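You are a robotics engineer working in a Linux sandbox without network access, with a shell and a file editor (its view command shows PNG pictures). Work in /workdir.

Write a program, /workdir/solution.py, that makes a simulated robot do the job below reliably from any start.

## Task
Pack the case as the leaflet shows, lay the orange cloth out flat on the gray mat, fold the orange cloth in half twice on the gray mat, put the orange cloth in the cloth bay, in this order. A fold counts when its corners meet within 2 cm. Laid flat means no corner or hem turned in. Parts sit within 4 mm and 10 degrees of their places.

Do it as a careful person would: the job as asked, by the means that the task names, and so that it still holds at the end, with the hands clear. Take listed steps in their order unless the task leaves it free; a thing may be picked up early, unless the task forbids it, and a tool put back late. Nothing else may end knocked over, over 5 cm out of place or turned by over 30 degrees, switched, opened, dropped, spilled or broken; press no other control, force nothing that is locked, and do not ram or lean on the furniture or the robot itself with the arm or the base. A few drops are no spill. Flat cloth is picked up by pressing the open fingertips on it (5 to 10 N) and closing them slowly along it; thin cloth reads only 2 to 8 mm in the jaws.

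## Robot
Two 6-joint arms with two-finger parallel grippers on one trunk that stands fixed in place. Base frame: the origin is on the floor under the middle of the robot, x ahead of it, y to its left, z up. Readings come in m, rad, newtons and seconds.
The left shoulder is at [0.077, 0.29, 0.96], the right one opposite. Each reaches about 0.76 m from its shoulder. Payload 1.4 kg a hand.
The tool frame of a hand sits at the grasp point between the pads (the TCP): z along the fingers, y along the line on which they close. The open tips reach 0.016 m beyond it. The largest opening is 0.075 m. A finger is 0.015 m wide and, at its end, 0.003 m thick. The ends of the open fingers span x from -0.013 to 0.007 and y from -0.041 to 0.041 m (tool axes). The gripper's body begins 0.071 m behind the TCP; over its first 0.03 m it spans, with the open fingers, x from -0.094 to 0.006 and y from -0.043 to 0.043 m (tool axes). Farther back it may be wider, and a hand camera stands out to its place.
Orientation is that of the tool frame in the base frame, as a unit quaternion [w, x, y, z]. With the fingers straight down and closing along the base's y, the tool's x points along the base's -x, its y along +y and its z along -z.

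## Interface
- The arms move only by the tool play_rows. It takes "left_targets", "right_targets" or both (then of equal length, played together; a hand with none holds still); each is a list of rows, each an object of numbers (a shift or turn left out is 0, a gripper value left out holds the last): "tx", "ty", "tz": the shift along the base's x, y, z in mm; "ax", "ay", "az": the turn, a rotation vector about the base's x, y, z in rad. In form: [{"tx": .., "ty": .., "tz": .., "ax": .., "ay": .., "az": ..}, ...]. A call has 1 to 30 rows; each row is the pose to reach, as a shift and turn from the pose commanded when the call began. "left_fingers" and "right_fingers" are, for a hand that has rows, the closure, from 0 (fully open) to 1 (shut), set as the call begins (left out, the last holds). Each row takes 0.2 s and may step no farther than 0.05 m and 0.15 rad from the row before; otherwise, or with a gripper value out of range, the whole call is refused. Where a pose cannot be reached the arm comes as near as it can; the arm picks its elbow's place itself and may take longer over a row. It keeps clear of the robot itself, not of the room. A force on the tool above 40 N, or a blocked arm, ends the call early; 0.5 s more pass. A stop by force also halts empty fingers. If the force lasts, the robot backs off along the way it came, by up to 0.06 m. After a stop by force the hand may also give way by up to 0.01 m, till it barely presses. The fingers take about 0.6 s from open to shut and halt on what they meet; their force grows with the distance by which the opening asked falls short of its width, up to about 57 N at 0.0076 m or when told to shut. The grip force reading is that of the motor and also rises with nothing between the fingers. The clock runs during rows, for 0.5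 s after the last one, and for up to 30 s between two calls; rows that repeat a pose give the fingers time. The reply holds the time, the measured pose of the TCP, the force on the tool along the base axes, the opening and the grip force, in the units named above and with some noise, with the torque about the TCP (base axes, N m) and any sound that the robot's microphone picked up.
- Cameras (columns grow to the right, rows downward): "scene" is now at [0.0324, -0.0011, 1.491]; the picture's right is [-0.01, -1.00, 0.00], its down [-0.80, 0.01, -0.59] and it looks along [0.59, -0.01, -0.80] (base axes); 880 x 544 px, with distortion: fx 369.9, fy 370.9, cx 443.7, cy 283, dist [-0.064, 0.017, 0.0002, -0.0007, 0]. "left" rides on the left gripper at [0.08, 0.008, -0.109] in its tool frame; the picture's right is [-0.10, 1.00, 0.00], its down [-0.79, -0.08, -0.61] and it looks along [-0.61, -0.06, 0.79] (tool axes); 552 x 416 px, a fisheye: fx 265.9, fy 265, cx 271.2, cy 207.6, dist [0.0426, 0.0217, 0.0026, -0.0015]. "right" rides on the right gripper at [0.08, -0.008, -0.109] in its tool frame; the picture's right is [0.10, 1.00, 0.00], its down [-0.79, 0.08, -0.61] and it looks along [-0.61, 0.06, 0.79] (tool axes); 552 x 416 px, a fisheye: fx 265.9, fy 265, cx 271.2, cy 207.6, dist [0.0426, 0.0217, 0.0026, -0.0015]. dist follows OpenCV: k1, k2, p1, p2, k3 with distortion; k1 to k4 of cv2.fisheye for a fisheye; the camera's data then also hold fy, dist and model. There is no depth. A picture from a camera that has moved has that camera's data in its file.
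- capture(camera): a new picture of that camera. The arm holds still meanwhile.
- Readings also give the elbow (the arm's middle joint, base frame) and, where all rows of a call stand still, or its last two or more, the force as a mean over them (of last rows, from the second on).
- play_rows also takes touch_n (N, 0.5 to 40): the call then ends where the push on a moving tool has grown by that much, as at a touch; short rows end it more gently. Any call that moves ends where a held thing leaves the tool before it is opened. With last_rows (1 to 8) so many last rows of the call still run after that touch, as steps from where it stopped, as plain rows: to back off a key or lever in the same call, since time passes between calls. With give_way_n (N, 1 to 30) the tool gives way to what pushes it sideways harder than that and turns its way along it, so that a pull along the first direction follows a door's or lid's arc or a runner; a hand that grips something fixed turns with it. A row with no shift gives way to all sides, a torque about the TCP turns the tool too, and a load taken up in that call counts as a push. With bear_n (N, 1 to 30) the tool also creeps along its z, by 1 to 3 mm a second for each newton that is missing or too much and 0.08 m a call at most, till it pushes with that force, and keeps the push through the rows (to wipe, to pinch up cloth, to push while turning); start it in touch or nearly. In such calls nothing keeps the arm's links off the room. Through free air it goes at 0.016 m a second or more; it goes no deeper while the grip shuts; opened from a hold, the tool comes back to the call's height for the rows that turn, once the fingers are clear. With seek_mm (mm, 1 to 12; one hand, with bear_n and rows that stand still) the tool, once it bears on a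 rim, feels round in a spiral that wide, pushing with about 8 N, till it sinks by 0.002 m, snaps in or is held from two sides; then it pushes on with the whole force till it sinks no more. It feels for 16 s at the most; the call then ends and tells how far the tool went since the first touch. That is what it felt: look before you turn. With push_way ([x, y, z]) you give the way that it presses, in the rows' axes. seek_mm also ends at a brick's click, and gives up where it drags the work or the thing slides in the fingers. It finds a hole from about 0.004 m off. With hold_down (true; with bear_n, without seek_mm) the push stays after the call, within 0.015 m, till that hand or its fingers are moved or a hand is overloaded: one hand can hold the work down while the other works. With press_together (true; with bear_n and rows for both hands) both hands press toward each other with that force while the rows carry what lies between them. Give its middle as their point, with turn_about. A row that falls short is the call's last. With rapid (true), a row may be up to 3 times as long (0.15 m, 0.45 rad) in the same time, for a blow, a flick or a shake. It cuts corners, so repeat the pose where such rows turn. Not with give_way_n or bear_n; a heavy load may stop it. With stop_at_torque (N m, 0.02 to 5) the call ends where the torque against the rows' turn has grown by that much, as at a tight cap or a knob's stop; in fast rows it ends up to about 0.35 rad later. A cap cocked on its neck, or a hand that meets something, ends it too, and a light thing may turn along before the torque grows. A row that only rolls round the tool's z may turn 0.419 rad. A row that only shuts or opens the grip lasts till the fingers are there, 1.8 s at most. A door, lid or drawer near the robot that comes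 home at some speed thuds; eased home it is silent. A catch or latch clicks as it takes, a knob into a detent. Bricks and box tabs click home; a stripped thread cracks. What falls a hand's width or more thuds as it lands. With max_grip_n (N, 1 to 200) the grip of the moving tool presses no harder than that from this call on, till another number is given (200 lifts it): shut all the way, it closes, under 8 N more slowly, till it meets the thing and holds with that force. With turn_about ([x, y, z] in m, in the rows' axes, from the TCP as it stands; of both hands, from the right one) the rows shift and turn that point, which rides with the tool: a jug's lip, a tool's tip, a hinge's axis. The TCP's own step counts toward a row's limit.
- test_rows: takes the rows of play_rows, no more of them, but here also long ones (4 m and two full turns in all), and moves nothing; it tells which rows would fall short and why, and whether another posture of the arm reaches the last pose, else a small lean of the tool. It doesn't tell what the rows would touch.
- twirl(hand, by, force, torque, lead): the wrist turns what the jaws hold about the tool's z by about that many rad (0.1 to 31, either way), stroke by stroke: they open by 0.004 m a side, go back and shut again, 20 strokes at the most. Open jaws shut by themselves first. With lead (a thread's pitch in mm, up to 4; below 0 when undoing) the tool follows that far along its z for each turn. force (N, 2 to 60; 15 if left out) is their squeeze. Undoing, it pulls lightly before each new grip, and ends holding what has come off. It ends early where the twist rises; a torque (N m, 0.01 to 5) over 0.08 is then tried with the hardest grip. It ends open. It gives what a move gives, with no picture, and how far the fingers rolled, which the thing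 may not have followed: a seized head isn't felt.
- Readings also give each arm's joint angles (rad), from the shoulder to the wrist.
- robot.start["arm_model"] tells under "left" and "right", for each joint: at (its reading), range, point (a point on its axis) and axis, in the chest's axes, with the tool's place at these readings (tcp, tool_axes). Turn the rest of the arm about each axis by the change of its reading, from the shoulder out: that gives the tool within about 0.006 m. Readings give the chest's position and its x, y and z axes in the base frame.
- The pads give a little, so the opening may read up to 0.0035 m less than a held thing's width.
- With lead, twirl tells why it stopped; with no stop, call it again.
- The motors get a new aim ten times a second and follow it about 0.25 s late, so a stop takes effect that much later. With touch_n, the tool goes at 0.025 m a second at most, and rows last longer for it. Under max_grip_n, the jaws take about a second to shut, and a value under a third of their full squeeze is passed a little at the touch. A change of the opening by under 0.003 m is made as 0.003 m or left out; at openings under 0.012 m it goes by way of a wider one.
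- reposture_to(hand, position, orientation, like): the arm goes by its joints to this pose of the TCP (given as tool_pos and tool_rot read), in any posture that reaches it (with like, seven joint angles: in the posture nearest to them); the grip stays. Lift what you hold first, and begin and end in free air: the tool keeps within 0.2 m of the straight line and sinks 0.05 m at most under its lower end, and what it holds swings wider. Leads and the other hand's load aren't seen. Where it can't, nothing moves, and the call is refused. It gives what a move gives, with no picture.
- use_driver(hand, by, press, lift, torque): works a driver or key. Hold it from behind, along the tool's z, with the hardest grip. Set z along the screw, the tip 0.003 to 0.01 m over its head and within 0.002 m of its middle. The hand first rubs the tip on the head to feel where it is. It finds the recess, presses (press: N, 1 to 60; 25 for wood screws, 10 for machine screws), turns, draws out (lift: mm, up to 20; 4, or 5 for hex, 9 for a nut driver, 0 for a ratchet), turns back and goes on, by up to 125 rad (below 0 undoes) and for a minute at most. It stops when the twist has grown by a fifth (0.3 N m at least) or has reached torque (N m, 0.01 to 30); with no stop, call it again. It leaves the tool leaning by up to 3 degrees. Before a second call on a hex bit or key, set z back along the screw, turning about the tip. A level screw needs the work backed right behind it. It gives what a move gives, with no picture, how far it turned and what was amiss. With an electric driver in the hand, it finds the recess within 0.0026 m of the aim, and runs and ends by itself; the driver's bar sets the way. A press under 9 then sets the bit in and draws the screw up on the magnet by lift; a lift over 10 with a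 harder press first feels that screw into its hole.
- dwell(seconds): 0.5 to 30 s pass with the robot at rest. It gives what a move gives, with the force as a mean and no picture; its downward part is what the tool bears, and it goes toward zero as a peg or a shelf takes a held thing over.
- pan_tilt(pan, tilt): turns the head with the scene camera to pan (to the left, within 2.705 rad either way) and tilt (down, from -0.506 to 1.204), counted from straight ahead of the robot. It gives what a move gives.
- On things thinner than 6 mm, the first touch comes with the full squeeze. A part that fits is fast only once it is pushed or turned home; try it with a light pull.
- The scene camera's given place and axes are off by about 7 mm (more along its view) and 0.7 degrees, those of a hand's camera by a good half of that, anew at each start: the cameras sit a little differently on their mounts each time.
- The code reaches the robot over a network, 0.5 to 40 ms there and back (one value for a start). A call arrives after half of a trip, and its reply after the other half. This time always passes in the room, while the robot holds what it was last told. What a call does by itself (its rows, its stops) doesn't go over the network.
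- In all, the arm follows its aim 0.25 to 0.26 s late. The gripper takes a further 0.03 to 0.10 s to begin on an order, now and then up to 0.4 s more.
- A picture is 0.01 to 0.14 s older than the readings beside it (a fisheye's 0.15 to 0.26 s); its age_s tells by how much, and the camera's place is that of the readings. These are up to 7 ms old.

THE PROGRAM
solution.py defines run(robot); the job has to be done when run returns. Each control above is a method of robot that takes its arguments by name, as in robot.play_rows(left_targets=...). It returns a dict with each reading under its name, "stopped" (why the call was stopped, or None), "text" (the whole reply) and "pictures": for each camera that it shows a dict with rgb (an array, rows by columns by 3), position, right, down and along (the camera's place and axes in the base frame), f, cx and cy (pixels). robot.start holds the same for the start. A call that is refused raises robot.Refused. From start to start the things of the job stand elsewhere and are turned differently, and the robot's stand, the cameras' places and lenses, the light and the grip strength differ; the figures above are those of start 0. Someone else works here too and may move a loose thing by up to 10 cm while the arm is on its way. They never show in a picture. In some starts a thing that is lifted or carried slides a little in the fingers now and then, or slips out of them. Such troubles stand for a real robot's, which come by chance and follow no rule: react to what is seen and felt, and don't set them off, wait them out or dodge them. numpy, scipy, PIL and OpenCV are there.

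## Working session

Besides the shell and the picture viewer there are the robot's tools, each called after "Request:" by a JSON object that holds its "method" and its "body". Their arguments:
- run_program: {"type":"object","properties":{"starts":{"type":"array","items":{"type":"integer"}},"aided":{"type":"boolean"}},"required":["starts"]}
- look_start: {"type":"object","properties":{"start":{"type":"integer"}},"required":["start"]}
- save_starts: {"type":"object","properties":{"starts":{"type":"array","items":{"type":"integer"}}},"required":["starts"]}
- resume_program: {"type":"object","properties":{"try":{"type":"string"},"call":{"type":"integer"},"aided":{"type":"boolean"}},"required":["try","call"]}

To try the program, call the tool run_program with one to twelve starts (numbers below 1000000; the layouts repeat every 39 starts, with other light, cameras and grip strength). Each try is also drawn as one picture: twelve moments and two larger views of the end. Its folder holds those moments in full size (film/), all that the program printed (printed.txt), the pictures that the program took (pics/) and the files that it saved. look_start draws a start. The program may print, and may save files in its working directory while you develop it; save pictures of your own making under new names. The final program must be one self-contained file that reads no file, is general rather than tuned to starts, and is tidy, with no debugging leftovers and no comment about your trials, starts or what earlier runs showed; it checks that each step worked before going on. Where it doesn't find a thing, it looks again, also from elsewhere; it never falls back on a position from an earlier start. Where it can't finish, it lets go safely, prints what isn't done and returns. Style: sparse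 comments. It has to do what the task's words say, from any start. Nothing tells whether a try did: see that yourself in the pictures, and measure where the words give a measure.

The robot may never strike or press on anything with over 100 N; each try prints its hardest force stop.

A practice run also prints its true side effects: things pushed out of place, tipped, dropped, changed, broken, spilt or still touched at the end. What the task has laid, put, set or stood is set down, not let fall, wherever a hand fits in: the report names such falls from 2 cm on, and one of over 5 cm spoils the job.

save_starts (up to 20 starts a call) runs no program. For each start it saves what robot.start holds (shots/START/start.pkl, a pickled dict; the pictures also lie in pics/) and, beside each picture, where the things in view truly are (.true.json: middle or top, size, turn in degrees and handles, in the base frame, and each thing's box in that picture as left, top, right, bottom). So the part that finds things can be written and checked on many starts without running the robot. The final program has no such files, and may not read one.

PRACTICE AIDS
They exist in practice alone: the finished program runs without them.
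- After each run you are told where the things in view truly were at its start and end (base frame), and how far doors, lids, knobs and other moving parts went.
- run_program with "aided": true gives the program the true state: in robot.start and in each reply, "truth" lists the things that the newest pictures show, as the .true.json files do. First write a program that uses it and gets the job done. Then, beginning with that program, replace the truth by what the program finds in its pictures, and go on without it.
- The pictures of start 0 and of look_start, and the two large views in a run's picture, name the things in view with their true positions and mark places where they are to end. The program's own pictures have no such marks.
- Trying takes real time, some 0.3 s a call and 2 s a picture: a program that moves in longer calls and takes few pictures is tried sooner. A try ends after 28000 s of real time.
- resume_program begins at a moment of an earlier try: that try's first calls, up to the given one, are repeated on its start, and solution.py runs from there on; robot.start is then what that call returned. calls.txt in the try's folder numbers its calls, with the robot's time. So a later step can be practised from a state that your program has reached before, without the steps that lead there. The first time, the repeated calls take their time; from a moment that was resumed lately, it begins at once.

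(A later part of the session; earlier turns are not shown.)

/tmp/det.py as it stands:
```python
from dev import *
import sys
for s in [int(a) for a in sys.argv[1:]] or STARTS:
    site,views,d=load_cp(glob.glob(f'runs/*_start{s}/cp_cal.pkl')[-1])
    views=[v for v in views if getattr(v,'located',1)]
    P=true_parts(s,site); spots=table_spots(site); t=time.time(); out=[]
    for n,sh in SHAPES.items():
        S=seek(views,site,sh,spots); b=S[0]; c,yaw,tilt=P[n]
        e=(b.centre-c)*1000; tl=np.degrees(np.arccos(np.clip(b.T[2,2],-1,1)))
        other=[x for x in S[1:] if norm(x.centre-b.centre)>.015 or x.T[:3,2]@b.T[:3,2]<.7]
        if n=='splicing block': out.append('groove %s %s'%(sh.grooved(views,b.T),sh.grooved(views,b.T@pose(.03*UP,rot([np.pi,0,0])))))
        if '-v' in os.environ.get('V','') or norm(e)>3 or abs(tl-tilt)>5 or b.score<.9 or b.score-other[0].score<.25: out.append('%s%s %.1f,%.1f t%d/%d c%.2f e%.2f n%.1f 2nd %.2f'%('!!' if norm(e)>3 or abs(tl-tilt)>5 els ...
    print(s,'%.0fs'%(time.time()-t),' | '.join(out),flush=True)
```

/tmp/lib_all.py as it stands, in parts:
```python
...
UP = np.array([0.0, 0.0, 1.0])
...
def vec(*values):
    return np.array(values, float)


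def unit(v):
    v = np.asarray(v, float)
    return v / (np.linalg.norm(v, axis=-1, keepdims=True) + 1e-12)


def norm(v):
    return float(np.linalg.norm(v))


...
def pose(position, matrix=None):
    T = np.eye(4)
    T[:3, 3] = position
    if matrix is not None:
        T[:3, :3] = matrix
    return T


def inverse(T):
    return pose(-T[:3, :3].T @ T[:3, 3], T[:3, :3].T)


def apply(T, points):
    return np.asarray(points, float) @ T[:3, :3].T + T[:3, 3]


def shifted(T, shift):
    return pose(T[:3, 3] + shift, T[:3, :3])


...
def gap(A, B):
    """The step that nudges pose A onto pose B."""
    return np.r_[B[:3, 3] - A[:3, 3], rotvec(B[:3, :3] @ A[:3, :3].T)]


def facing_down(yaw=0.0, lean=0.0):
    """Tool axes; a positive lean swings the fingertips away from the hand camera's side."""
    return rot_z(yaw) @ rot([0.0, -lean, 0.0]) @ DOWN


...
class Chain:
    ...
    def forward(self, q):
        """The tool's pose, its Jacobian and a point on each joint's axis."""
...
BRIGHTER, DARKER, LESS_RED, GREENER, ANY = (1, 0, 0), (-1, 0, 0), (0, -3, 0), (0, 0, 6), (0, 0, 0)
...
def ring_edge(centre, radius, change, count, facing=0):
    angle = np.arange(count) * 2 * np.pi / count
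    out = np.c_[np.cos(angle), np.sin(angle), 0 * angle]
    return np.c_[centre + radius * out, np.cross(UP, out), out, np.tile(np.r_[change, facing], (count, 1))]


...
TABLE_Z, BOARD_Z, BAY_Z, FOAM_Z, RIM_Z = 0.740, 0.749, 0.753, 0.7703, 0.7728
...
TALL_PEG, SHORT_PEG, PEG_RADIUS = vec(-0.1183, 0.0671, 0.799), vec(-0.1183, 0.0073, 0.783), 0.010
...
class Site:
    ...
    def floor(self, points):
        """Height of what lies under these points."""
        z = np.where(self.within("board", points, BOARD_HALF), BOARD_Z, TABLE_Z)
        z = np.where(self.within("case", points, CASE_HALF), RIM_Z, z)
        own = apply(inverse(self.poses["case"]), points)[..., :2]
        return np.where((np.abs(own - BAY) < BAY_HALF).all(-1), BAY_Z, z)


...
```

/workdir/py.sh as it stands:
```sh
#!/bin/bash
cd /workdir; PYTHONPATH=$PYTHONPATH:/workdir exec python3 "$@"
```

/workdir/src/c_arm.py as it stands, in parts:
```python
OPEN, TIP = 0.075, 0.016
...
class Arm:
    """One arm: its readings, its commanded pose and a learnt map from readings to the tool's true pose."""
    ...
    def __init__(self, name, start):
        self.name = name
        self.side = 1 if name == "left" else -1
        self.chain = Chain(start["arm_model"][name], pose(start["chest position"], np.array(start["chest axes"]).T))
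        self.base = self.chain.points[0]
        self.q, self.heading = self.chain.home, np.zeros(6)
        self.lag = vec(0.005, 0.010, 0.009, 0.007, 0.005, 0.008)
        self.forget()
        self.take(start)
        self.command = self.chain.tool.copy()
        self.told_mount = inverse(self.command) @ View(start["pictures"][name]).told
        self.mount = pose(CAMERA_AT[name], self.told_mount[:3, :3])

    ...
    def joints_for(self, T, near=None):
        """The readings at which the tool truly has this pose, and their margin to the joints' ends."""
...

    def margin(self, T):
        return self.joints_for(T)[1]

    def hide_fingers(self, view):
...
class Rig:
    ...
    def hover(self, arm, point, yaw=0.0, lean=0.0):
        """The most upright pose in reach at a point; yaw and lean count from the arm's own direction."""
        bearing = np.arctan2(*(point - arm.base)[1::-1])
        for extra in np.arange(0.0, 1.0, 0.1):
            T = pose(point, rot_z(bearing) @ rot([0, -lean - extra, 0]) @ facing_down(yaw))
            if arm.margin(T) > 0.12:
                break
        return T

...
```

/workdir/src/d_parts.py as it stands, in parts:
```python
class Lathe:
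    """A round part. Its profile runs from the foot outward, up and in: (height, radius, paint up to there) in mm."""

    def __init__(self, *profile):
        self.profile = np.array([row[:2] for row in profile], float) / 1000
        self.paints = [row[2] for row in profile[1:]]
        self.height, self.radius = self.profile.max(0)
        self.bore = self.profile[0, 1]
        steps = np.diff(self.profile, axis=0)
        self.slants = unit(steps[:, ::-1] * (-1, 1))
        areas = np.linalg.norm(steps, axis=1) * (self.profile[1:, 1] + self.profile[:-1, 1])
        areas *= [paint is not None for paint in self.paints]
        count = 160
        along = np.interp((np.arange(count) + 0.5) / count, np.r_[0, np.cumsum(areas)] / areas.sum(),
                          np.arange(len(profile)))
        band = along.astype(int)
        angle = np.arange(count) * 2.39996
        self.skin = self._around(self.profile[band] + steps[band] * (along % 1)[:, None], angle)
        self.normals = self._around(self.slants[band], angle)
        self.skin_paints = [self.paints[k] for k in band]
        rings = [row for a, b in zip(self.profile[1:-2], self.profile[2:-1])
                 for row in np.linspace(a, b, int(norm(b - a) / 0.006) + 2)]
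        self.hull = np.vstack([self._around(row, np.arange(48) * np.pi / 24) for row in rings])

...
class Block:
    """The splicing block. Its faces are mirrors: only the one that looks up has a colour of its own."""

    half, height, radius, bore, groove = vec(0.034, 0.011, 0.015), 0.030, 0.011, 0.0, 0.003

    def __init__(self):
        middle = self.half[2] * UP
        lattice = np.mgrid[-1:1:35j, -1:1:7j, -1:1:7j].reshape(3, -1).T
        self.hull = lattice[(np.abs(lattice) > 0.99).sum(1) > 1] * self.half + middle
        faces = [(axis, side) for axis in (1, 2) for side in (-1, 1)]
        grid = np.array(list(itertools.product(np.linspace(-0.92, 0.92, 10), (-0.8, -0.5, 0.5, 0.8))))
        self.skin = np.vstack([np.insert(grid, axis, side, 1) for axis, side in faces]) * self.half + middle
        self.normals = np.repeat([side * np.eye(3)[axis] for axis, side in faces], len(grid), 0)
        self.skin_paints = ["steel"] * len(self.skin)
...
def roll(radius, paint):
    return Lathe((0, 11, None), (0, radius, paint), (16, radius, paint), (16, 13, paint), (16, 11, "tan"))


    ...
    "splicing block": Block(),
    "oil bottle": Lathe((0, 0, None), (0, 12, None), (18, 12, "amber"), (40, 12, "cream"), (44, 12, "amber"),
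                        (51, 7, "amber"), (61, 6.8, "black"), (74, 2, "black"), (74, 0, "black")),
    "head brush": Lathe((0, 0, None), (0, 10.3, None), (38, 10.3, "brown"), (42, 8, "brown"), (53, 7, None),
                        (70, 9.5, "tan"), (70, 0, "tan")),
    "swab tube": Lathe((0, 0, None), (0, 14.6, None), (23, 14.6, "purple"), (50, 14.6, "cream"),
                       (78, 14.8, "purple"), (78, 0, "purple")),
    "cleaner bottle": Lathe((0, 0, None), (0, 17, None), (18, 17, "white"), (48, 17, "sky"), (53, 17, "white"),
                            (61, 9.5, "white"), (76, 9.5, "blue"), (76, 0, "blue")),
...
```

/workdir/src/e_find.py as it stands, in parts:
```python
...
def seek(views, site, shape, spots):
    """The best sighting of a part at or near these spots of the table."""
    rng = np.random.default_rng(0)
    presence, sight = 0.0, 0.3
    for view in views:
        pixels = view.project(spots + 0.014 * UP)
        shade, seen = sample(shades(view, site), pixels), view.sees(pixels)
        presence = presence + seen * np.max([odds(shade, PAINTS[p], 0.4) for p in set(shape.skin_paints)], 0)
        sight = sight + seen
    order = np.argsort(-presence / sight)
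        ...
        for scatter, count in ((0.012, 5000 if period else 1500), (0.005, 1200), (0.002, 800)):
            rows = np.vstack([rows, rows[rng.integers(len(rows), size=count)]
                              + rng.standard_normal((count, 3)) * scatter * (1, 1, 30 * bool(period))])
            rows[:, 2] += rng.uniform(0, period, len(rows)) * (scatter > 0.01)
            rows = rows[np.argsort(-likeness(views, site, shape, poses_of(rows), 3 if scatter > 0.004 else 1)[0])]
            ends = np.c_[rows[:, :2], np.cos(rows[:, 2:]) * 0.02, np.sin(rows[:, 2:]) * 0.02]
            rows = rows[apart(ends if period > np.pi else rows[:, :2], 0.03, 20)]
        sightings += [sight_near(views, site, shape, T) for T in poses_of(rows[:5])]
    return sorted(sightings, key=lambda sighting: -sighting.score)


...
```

View /workdir/v/a.png

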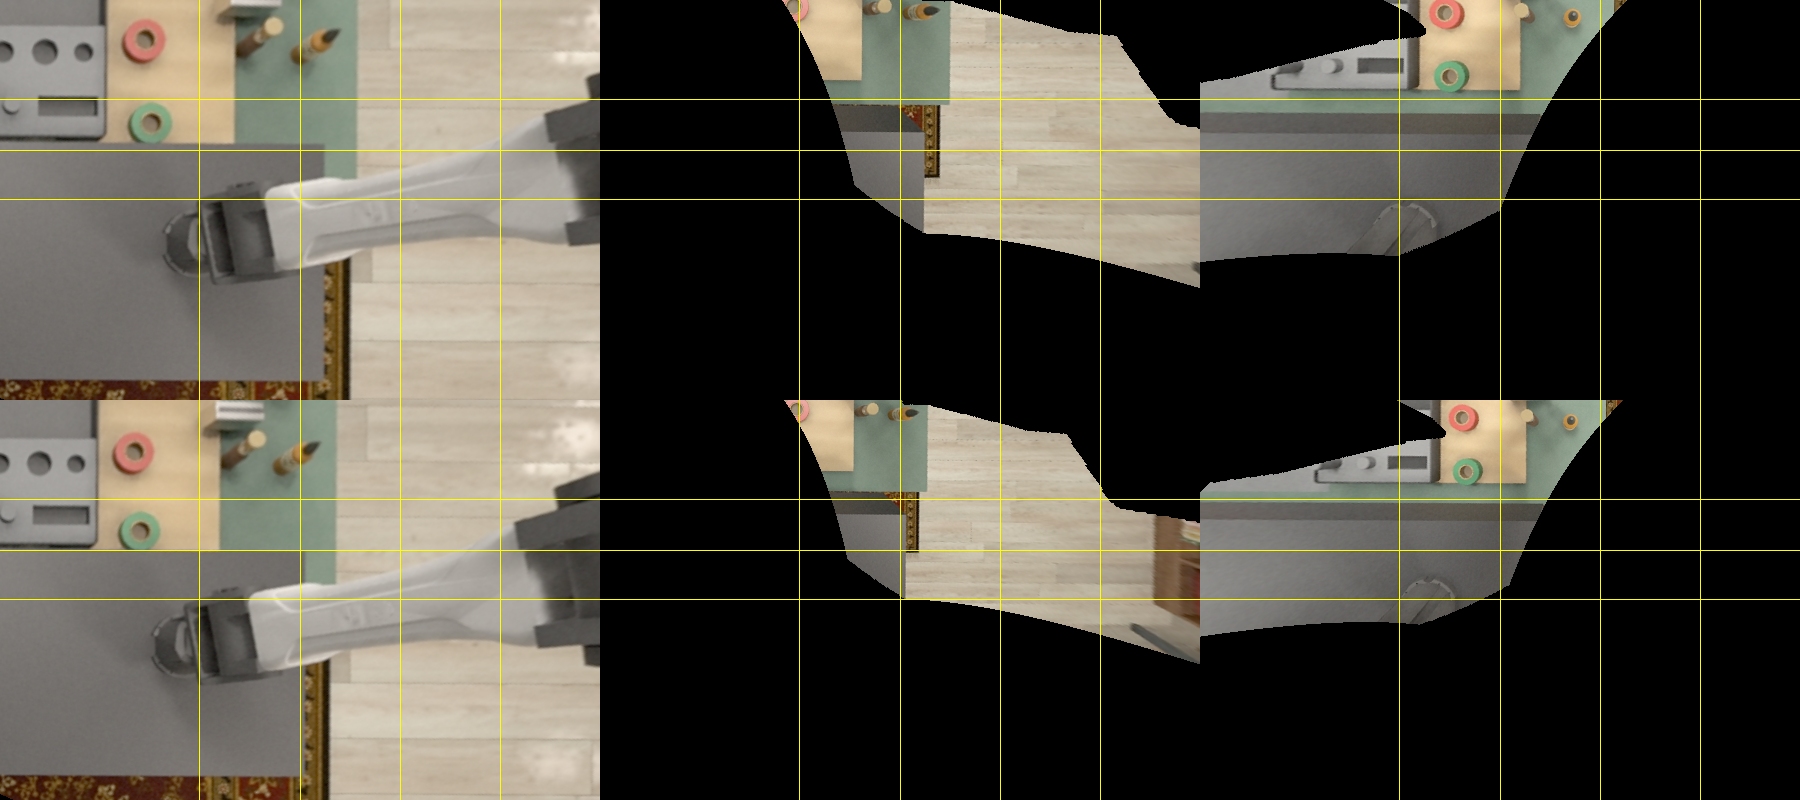

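```bash
cd /workdir
python3 - <<'EOF'
p='/workdir/src/e_find.py'; s=open(p).read()
s=s.replace("    return sorted(sightings, key=lambda sighting: -sighting.score)\n","    return sorted(sightings, key=lambda sighting: -sighting.score)\n")
s=s.replace('"""The best sighting of a part at or near these spots of the table."""','"""Sightings of a part at or near these spots of the table, the best first."""')
open(p,'w').write(s)
p='/workdir/src/d_parts.py'; s=open(p).read()
s=s.replace('''    def __init__(self, *profile):
''','''    spins = np.arange(24) * np.pi / 12

    def __init__(self, holds, *profile):
        self.holds = np.array(holds) / 1000
''')
s=s.replace("return Lathe((0, 11, None),","return Lathe((11.5, 13), (0, 11, None),")
s=s.replace('''Lathe((0, 0, None), (0, 12, None), (18, 12, "amber"), (40, 12, "cream"), (44, 12, "amber"),
                        (51, 7, "amber"),''','''Lathe((32, 35), (0, 0, None), (0, 12, None), (18, 12, "amber"), (40, 12, "cream"),
                        (44, 12, "amber"), (51, 7, "amber"),''')
s=s.replace('''Lathe((0, 0, None), (0, 10.3, None), (38, 10.3, "brown"), (42, 8, "brown"), (53, 7, None),
                        (70''','''Lathe((31, 33), (0, 0, None), (0, 10.3, None), (38, 10.3, "brown"), (42, 8, "brown"),
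                        (53, 7, None), (70''')
s=s.replace('Lathe((0, 0, None), (0, 14.6','Lathe((40, 50), (0, 0, None), (0, 14.6')
s=s.replace('Lathe((0, 0, None), (0, 17,','Lathe((36, 42), (0, 0, None), (0, 17,')
s=s.replace('''    half, height, radius, bore, groove = vec(0.034, 0.011, 0.015), 0.030, 0.011, 0.0, 0.003
''','''    half, height, radius, bore, groove = vec(0.034, 0.011, 0.015), 0.030, 0.011, 0.0, 0.003
    spins, holds = (0.0, np.pi), (0.023, 0.026)
''')
open(p,'w').write(s)
EOF
cat > src/f_plan.py <<'EOF'


PAD = vec(-0.002, 0.0, 0.009)
# A finger along tool z, from its root to its tip: z, how far it spans toward -x, its thickness.
FINGER_SIZE = np.array([[-0.078, -0.050, -0.012, TIP], [-0.094, -0.065, -0.030, -0.008], [0.028, 0.023, 0.0076, 0.003]])
CLEAR_Z = 0.86


def outside(*gaps):
    gaps = np.array(gaps)
    return np.linalg.norm(np.maximum(gaps, 0), axis=0) + np.minimum(gaps.max(0), 0)


def hand_gap(points, width):
    """Distances of points in the tool's frame from the fingers, the gripper's body, the wrist and the camera."""
    x, y, z = points.T
    span, thickness = (np.interp(z, FINGER_SIZE[0], size) for size in FINGER_SIZE[1:])
    out = np.abs(y) - width / 2
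    return np.min([outside(0.75 * (span - x), x - 0.006, -out, 0.9 * (out - thickness), z - TIP, -0.078 - z),
                   outside(-0.094 - x, x - 0.006, np.abs(y) - 0.05, z + 0.068, -0.135 - z),
                   outside(np.hypot(x + 0.044, y) - 0.04, z + 0.1, -0.26 - z),
                   np.sqrt((x - np.clip(x, 0, 0.086)) ** 2 + y ** 2 + (z + 0.116) ** 2) - 0.018], 0)


def hand_outline(width):
    """Points of the hand that could touch a floor, in the tool's frame."""
    z = np.linspace(-0.078, TIP, 12)
    span, thickness = (np.interp(z, FINGER_SIZE[0], size) for size in FINGER_SIZE[1:])
    fingers = [np.c_[x, side * (width / 2 + out), z] for x in (span, 0 * z + 0.006) for side in (-1, 1)
               for out in (0 * z, thickness)]
    return np.vstack(fingers + [list(itertools.product((0.07, 0.102), (-0.02, 0.02), (-0.1, -0.132))),
                                list(itertools.product((-0.094,), (-0.04, 0.04), (-0.07, -0.135)))])


class Room:
    """What the hand has to keep clear of."""

    def __init__(self, site, bodies=()):
        self.site = site
        y, z = np.mgrid[-0.39:0.5:0.015, 0:0.27:0.015].reshape(2, -1)
        keep = (y > -0.13) | ((y < -0.16) & (z < 0.13))
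        leaflet_and_shirt = np.c_[np.where(y > -0.13, 0.18 + 0.36 * z, 0.2 + 0.5 * z), y, TABLE_Z + z][keep]
        pegs = [ring_edge(top, PEG_RADIUS, ANY, 12)[:, :3] for top in (TALL_PEG, SHORT_PEG)]
        stand = np.vstack([np.mgrid[0.04:0.166:0.0125, -0.44:0.441:0.011, 0.863:0.864].reshape(3, -1).T,
                           np.mgrid[0.165:0.166, -0.44:0.441:0.011, 0.815:0.86:0.012].reshape(3, -1).T])
        self.points = np.vstack([apply(site.poses["case"], np.vstack([leaflet_and_shirt, *pegs])), stand, *bodies])

    def clearance(self, T, width, near=None):
        """How far the hand at this pose stays from things, and how far above its least height over the floor."""
        points = self.points if near is None else near
        outline = hand_outline(width)
        low = apply(T, outline) - (0.0025 + 0.06 * np.maximum(-outline[:, 2:], 0)) * UP
        low = low[low[:, 2] < RIM_Z + 0.01]
        around = low + 0.003 * np.array([[[1, 1, 0]], [[1, -1, 0]], [[-1, 1, 0]], [[-1, -1, 0]]])
        return (np.min(hand_gap(apply(inverse(T), points), width), initial=0.05),
                np.min(low[:, 2] - self.site.floor(around), initial=0.01))

    def around(self, point, reach=0.2):
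        return self.points[np.linalg.norm(self.points - point, axis=1) < reach]


def lifted(T, width, load=None, z=CLEAR_Z):
    """The pose straight above at which the hand and its load (points in the tool's frame) stay over this height."""
    points = hand_outline(width) if load is None else np.vstack([hand_outline(width), load])
    return shifted(T, max(0.0, z - apply(T, points)[:, 2].min()) * UP)


class Grasp:
    """A way to hold a part: the tool's pose in the part's frame."""

    def __init__(self, point, axes, width, cost=0.0):
        self.T, self.width, self.cost = pose(point, axes) @ pose(-PAD), width, cost
        self.opening = min(width + 0.02, OPEN)
        self.letting_go = min(width + 0.012, OPEN)


def plain_grasps(shape):
    return [Grasp(height * UP, facing_down(0, lean), 2 * shape.radius, 0.3 * k + 0.5 * (lean < 0))
            for k, height in enumerate(shape.holds) for lean in (0, 0.15, 0.3, 0.42, 0.55, -0.15, -0.3, -0.42, -0.55)]


def turning_grasps(shape, T, turn=0.0):
    """Grasps of a part that is off its foot, to carry it level or, by a quarter turn, to right it."""
    up = T[2, :3]
    if isinstance(shape, Block):
        points, width, yaws = [shape.height / 2 * UP], 2 * shape.half[0], (-np.pi / 2, np.pi / 2)
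    else:
        bearing = np.arctan2(up[1], up[0])
        points, width, yaws = np.outer(shape.holds, UP), 2 * shape.radius, (bearing, bearing + np.pi)
    return [Grasp(point + back * up, facing_down(yaw, lean), width, 100 * back)
            for point in points for back in (0.0, 0.003, 0.005) for yaw in yaws
            for lean in np.arange(-np.pi, np.pi, np.pi / 24)]


class Planner:
    """Chooses the grasp and the tool's poses for carrying a part from one pose to one of several others."""

    def __init__(self, arm, room):
        self.arm, self.room, self.barred = arm, room, []

    def _ranked(self, poses, width, load, steepest):
        ranked, near = [], {}
        for T, cost in poses:
            tilt = np.arccos(min(-T[2, 2], 1.0))
            if tilt > steepest or any(norm(gap(T, other)) < 0.01 for other in self.barred):
                continue
            cell = tuple(T[:2, 3] // 0.05)
            if cell not in near:
                near[cell] = self.room.around(T[:3, 3], 0.25)
            aside, above = self.room.clearance(T, width, near[cell])
            if aside > 0.002 and above > -0.0005:
                facing = unit(self.arm.base[:2] - T[:2, 3]) @ unit(T[:2, 0])
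                ranked.append([cost + 3 * tilt ** 2 + 8 * max(0.0, 1 - aside / 0.018) ** 2 + 0.3 * (1 - facing),
                               T, lifted(T, width, load)])
        return sorted(ranked, key=lambda entry: entry[0])

    def _reached(self, ranked, limit):
        best = (limit, None)
        for cost, T, high in ranked:
            if cost >= best[0]:
                break
            ease = self.arm.ease(T)
            ease = min(ease, self.arm.ease(high)) if ease > 0 else ease
            if ease > 0:
                best = min(best, (cost + 3 * max(0.0, 1 - ease / 0.3) ** 2, T), key=lambda entry: entry[0])
        return best

    def carry(self, shape, grasps, sources, goals, steepest=0.7):
        """The cheapest (cost, grasp, tool pose to pick, tool pose to place), or None. Goals come with a cost each."""
        options = []
        for grasp in grasps:
            load = apply(inverse(grasp.T), shape.hull[::5])
            picks = self._ranked([(T @ grasp.T, 0.0) for T in sources], grasp.opening, load, steepest)
            places = picks and self._ranked([(T @ grasp.T, cost) for T, cost in goals], grasp.letting_go, load, steepest)
            if places:
                options.append((grasp.cost + picks[0][0] + places[0][0], grasp, picks, places))
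        best = (np.inf, None)
        for least, grasp, picks, places in sorted(options, key=lambda option: option[0]):
            if least >= best[0]:
                break
            pick_cost, pick = self._reached(picks, best[0] - least + picks[0][0])
            if pick is not None:
                place_cost, place = self._reached(places, best[0] - grasp.cost - pick_cost)
                if place is not None:
                    best = (grasp.cost + pick_cost + place_cost, grasp, pick, place)
        return best if best[1] else None
EOF
python3 - <<'EOF'
p='/workdir/src/c_arm.py'; s=open(p).read()
s=s.replace('''    def margin(self, T):
        return self.joints_for(T)[1]
''','''    def ease(self, T):
        """How far the joints stay from their ends and the elbow from straight at this pose; negative: out of reach."""
        if norm(apply(T, self.wrist) - self.chain.points[1]) > self.span + 0.05:
            return -1.0
        q, margin = self.joints_for(T)
        shoulder, elbow, wrist = self.chain.forward(q)[2][1:4]
        return min(margin - 0.06, np.arccos(unit(elbow - shoulder) @ unit(wrist - elbow)) - 0.4)
''')
s=s.replace("if arm.margin(T) > 0.12:","if arm.ease(T) > 0.06:")
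s=s.replace('''        self.q, self.heading = self.chain.home, np.zeros(6)
''','''        self.wrist = apply(inverse(self.chain.tool), self.chain.points[4])
        self.span = np.linalg.norm(np.diff(self.chain.points[1:5], axis=0), axis=1).sum()
        self.q, self.heading = self.chain.home, np.zeros(6)
''')
open(p,'w').write(s)
EOF
cat > /tmp/v.py <<'EOF'
from dev import *
st=pickle.load(open('shots/0/start.pkl','rb')); a=Arm('right',st); print(a.chain.points,a.chain.axes,a.chain.limits,a.wrist,a.span,sep='\n')
for r in (.15,.2,.3,.4,.44,.46,.48,.5):
    T=pose((.06+r,-.3,.78),facing_down()); t=time.time(); q,m=a.joints_for(T); print(r,q,round(m,2),round(a.ease(T),2),round(a.ease(shifted(T,.13*UP)),2),round(time.time()-t,3))
EOF
./py.sh /tmp/v.py
```

```text
[[ 0.0598 -0.2999  0.9192]
 [ 0.0756 -0.3121  0.9601]
 [ 0.0921 -0.3248  1.2233]
 [ 0.2916 -0.4791  1.2304]
 [ 0.3234 -0.5037  1.1567]
 [ 0.2922 -0.4801  1.1211]]
[[ 0.      0.      1.    ]
 [ 0.6117  0.7911  0.    ]
 [ 0.6117  0.7911  0.    ]
 [ 0.6117  0.7911  0.    ]
 [-0.7911  0.6117 -0.0098]
 [ 0.0009 -0.0149 -0.9999]]
[[-2.5831  3.0194]
 [-1.5359  2.0595]
 [ 0.0349  3.0543]
 [-1.5359  1.5359]
 [ 0.0349  3.1067]
 [-2.0595  2.0595]]
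[-0.0753 -0.0241 -0.1663]
0.6002217250038714
0.15 [-0.0005  0.091   2.6531  0.3975  1.5707 -0.0007] 0.4 0.34 0.4 0.013
0.2 [-0.0004  0.2486  2.4502  0.4429  1.5707 -0.0006] 0.6 0.54 0.44 0.013
0.3 [-0.0002  0.5361  1.997   0.6086  1.5707 -0.0004] 0.93 0.87 0.39 0.011
0.4 [-0.0001  0.8529  1.4244  0.8643  1.5707 -0.0003] 0.67 0.61 0.18 0.011
0.44 [-0.0001  1.0164  1.1121  1.0132  1.5707 -0.0003] 0.52 0.46 0.0 0.012
0.46 [-0.0001  1.1219  0.9062  1.1136  1.5707 -0.0003] 0.42 0.27 -1.06 0.02
0.48 [-0.0001  1.2756  0.6011  1.265   1.5707 -0.0003] 0.27 -0.04 -1.06 0.021
0.5 [-0.0001  1.4401  0.2731  1.4284  1.5707 -0.0003] -1.0 -1.06 -1.06 0.035
```

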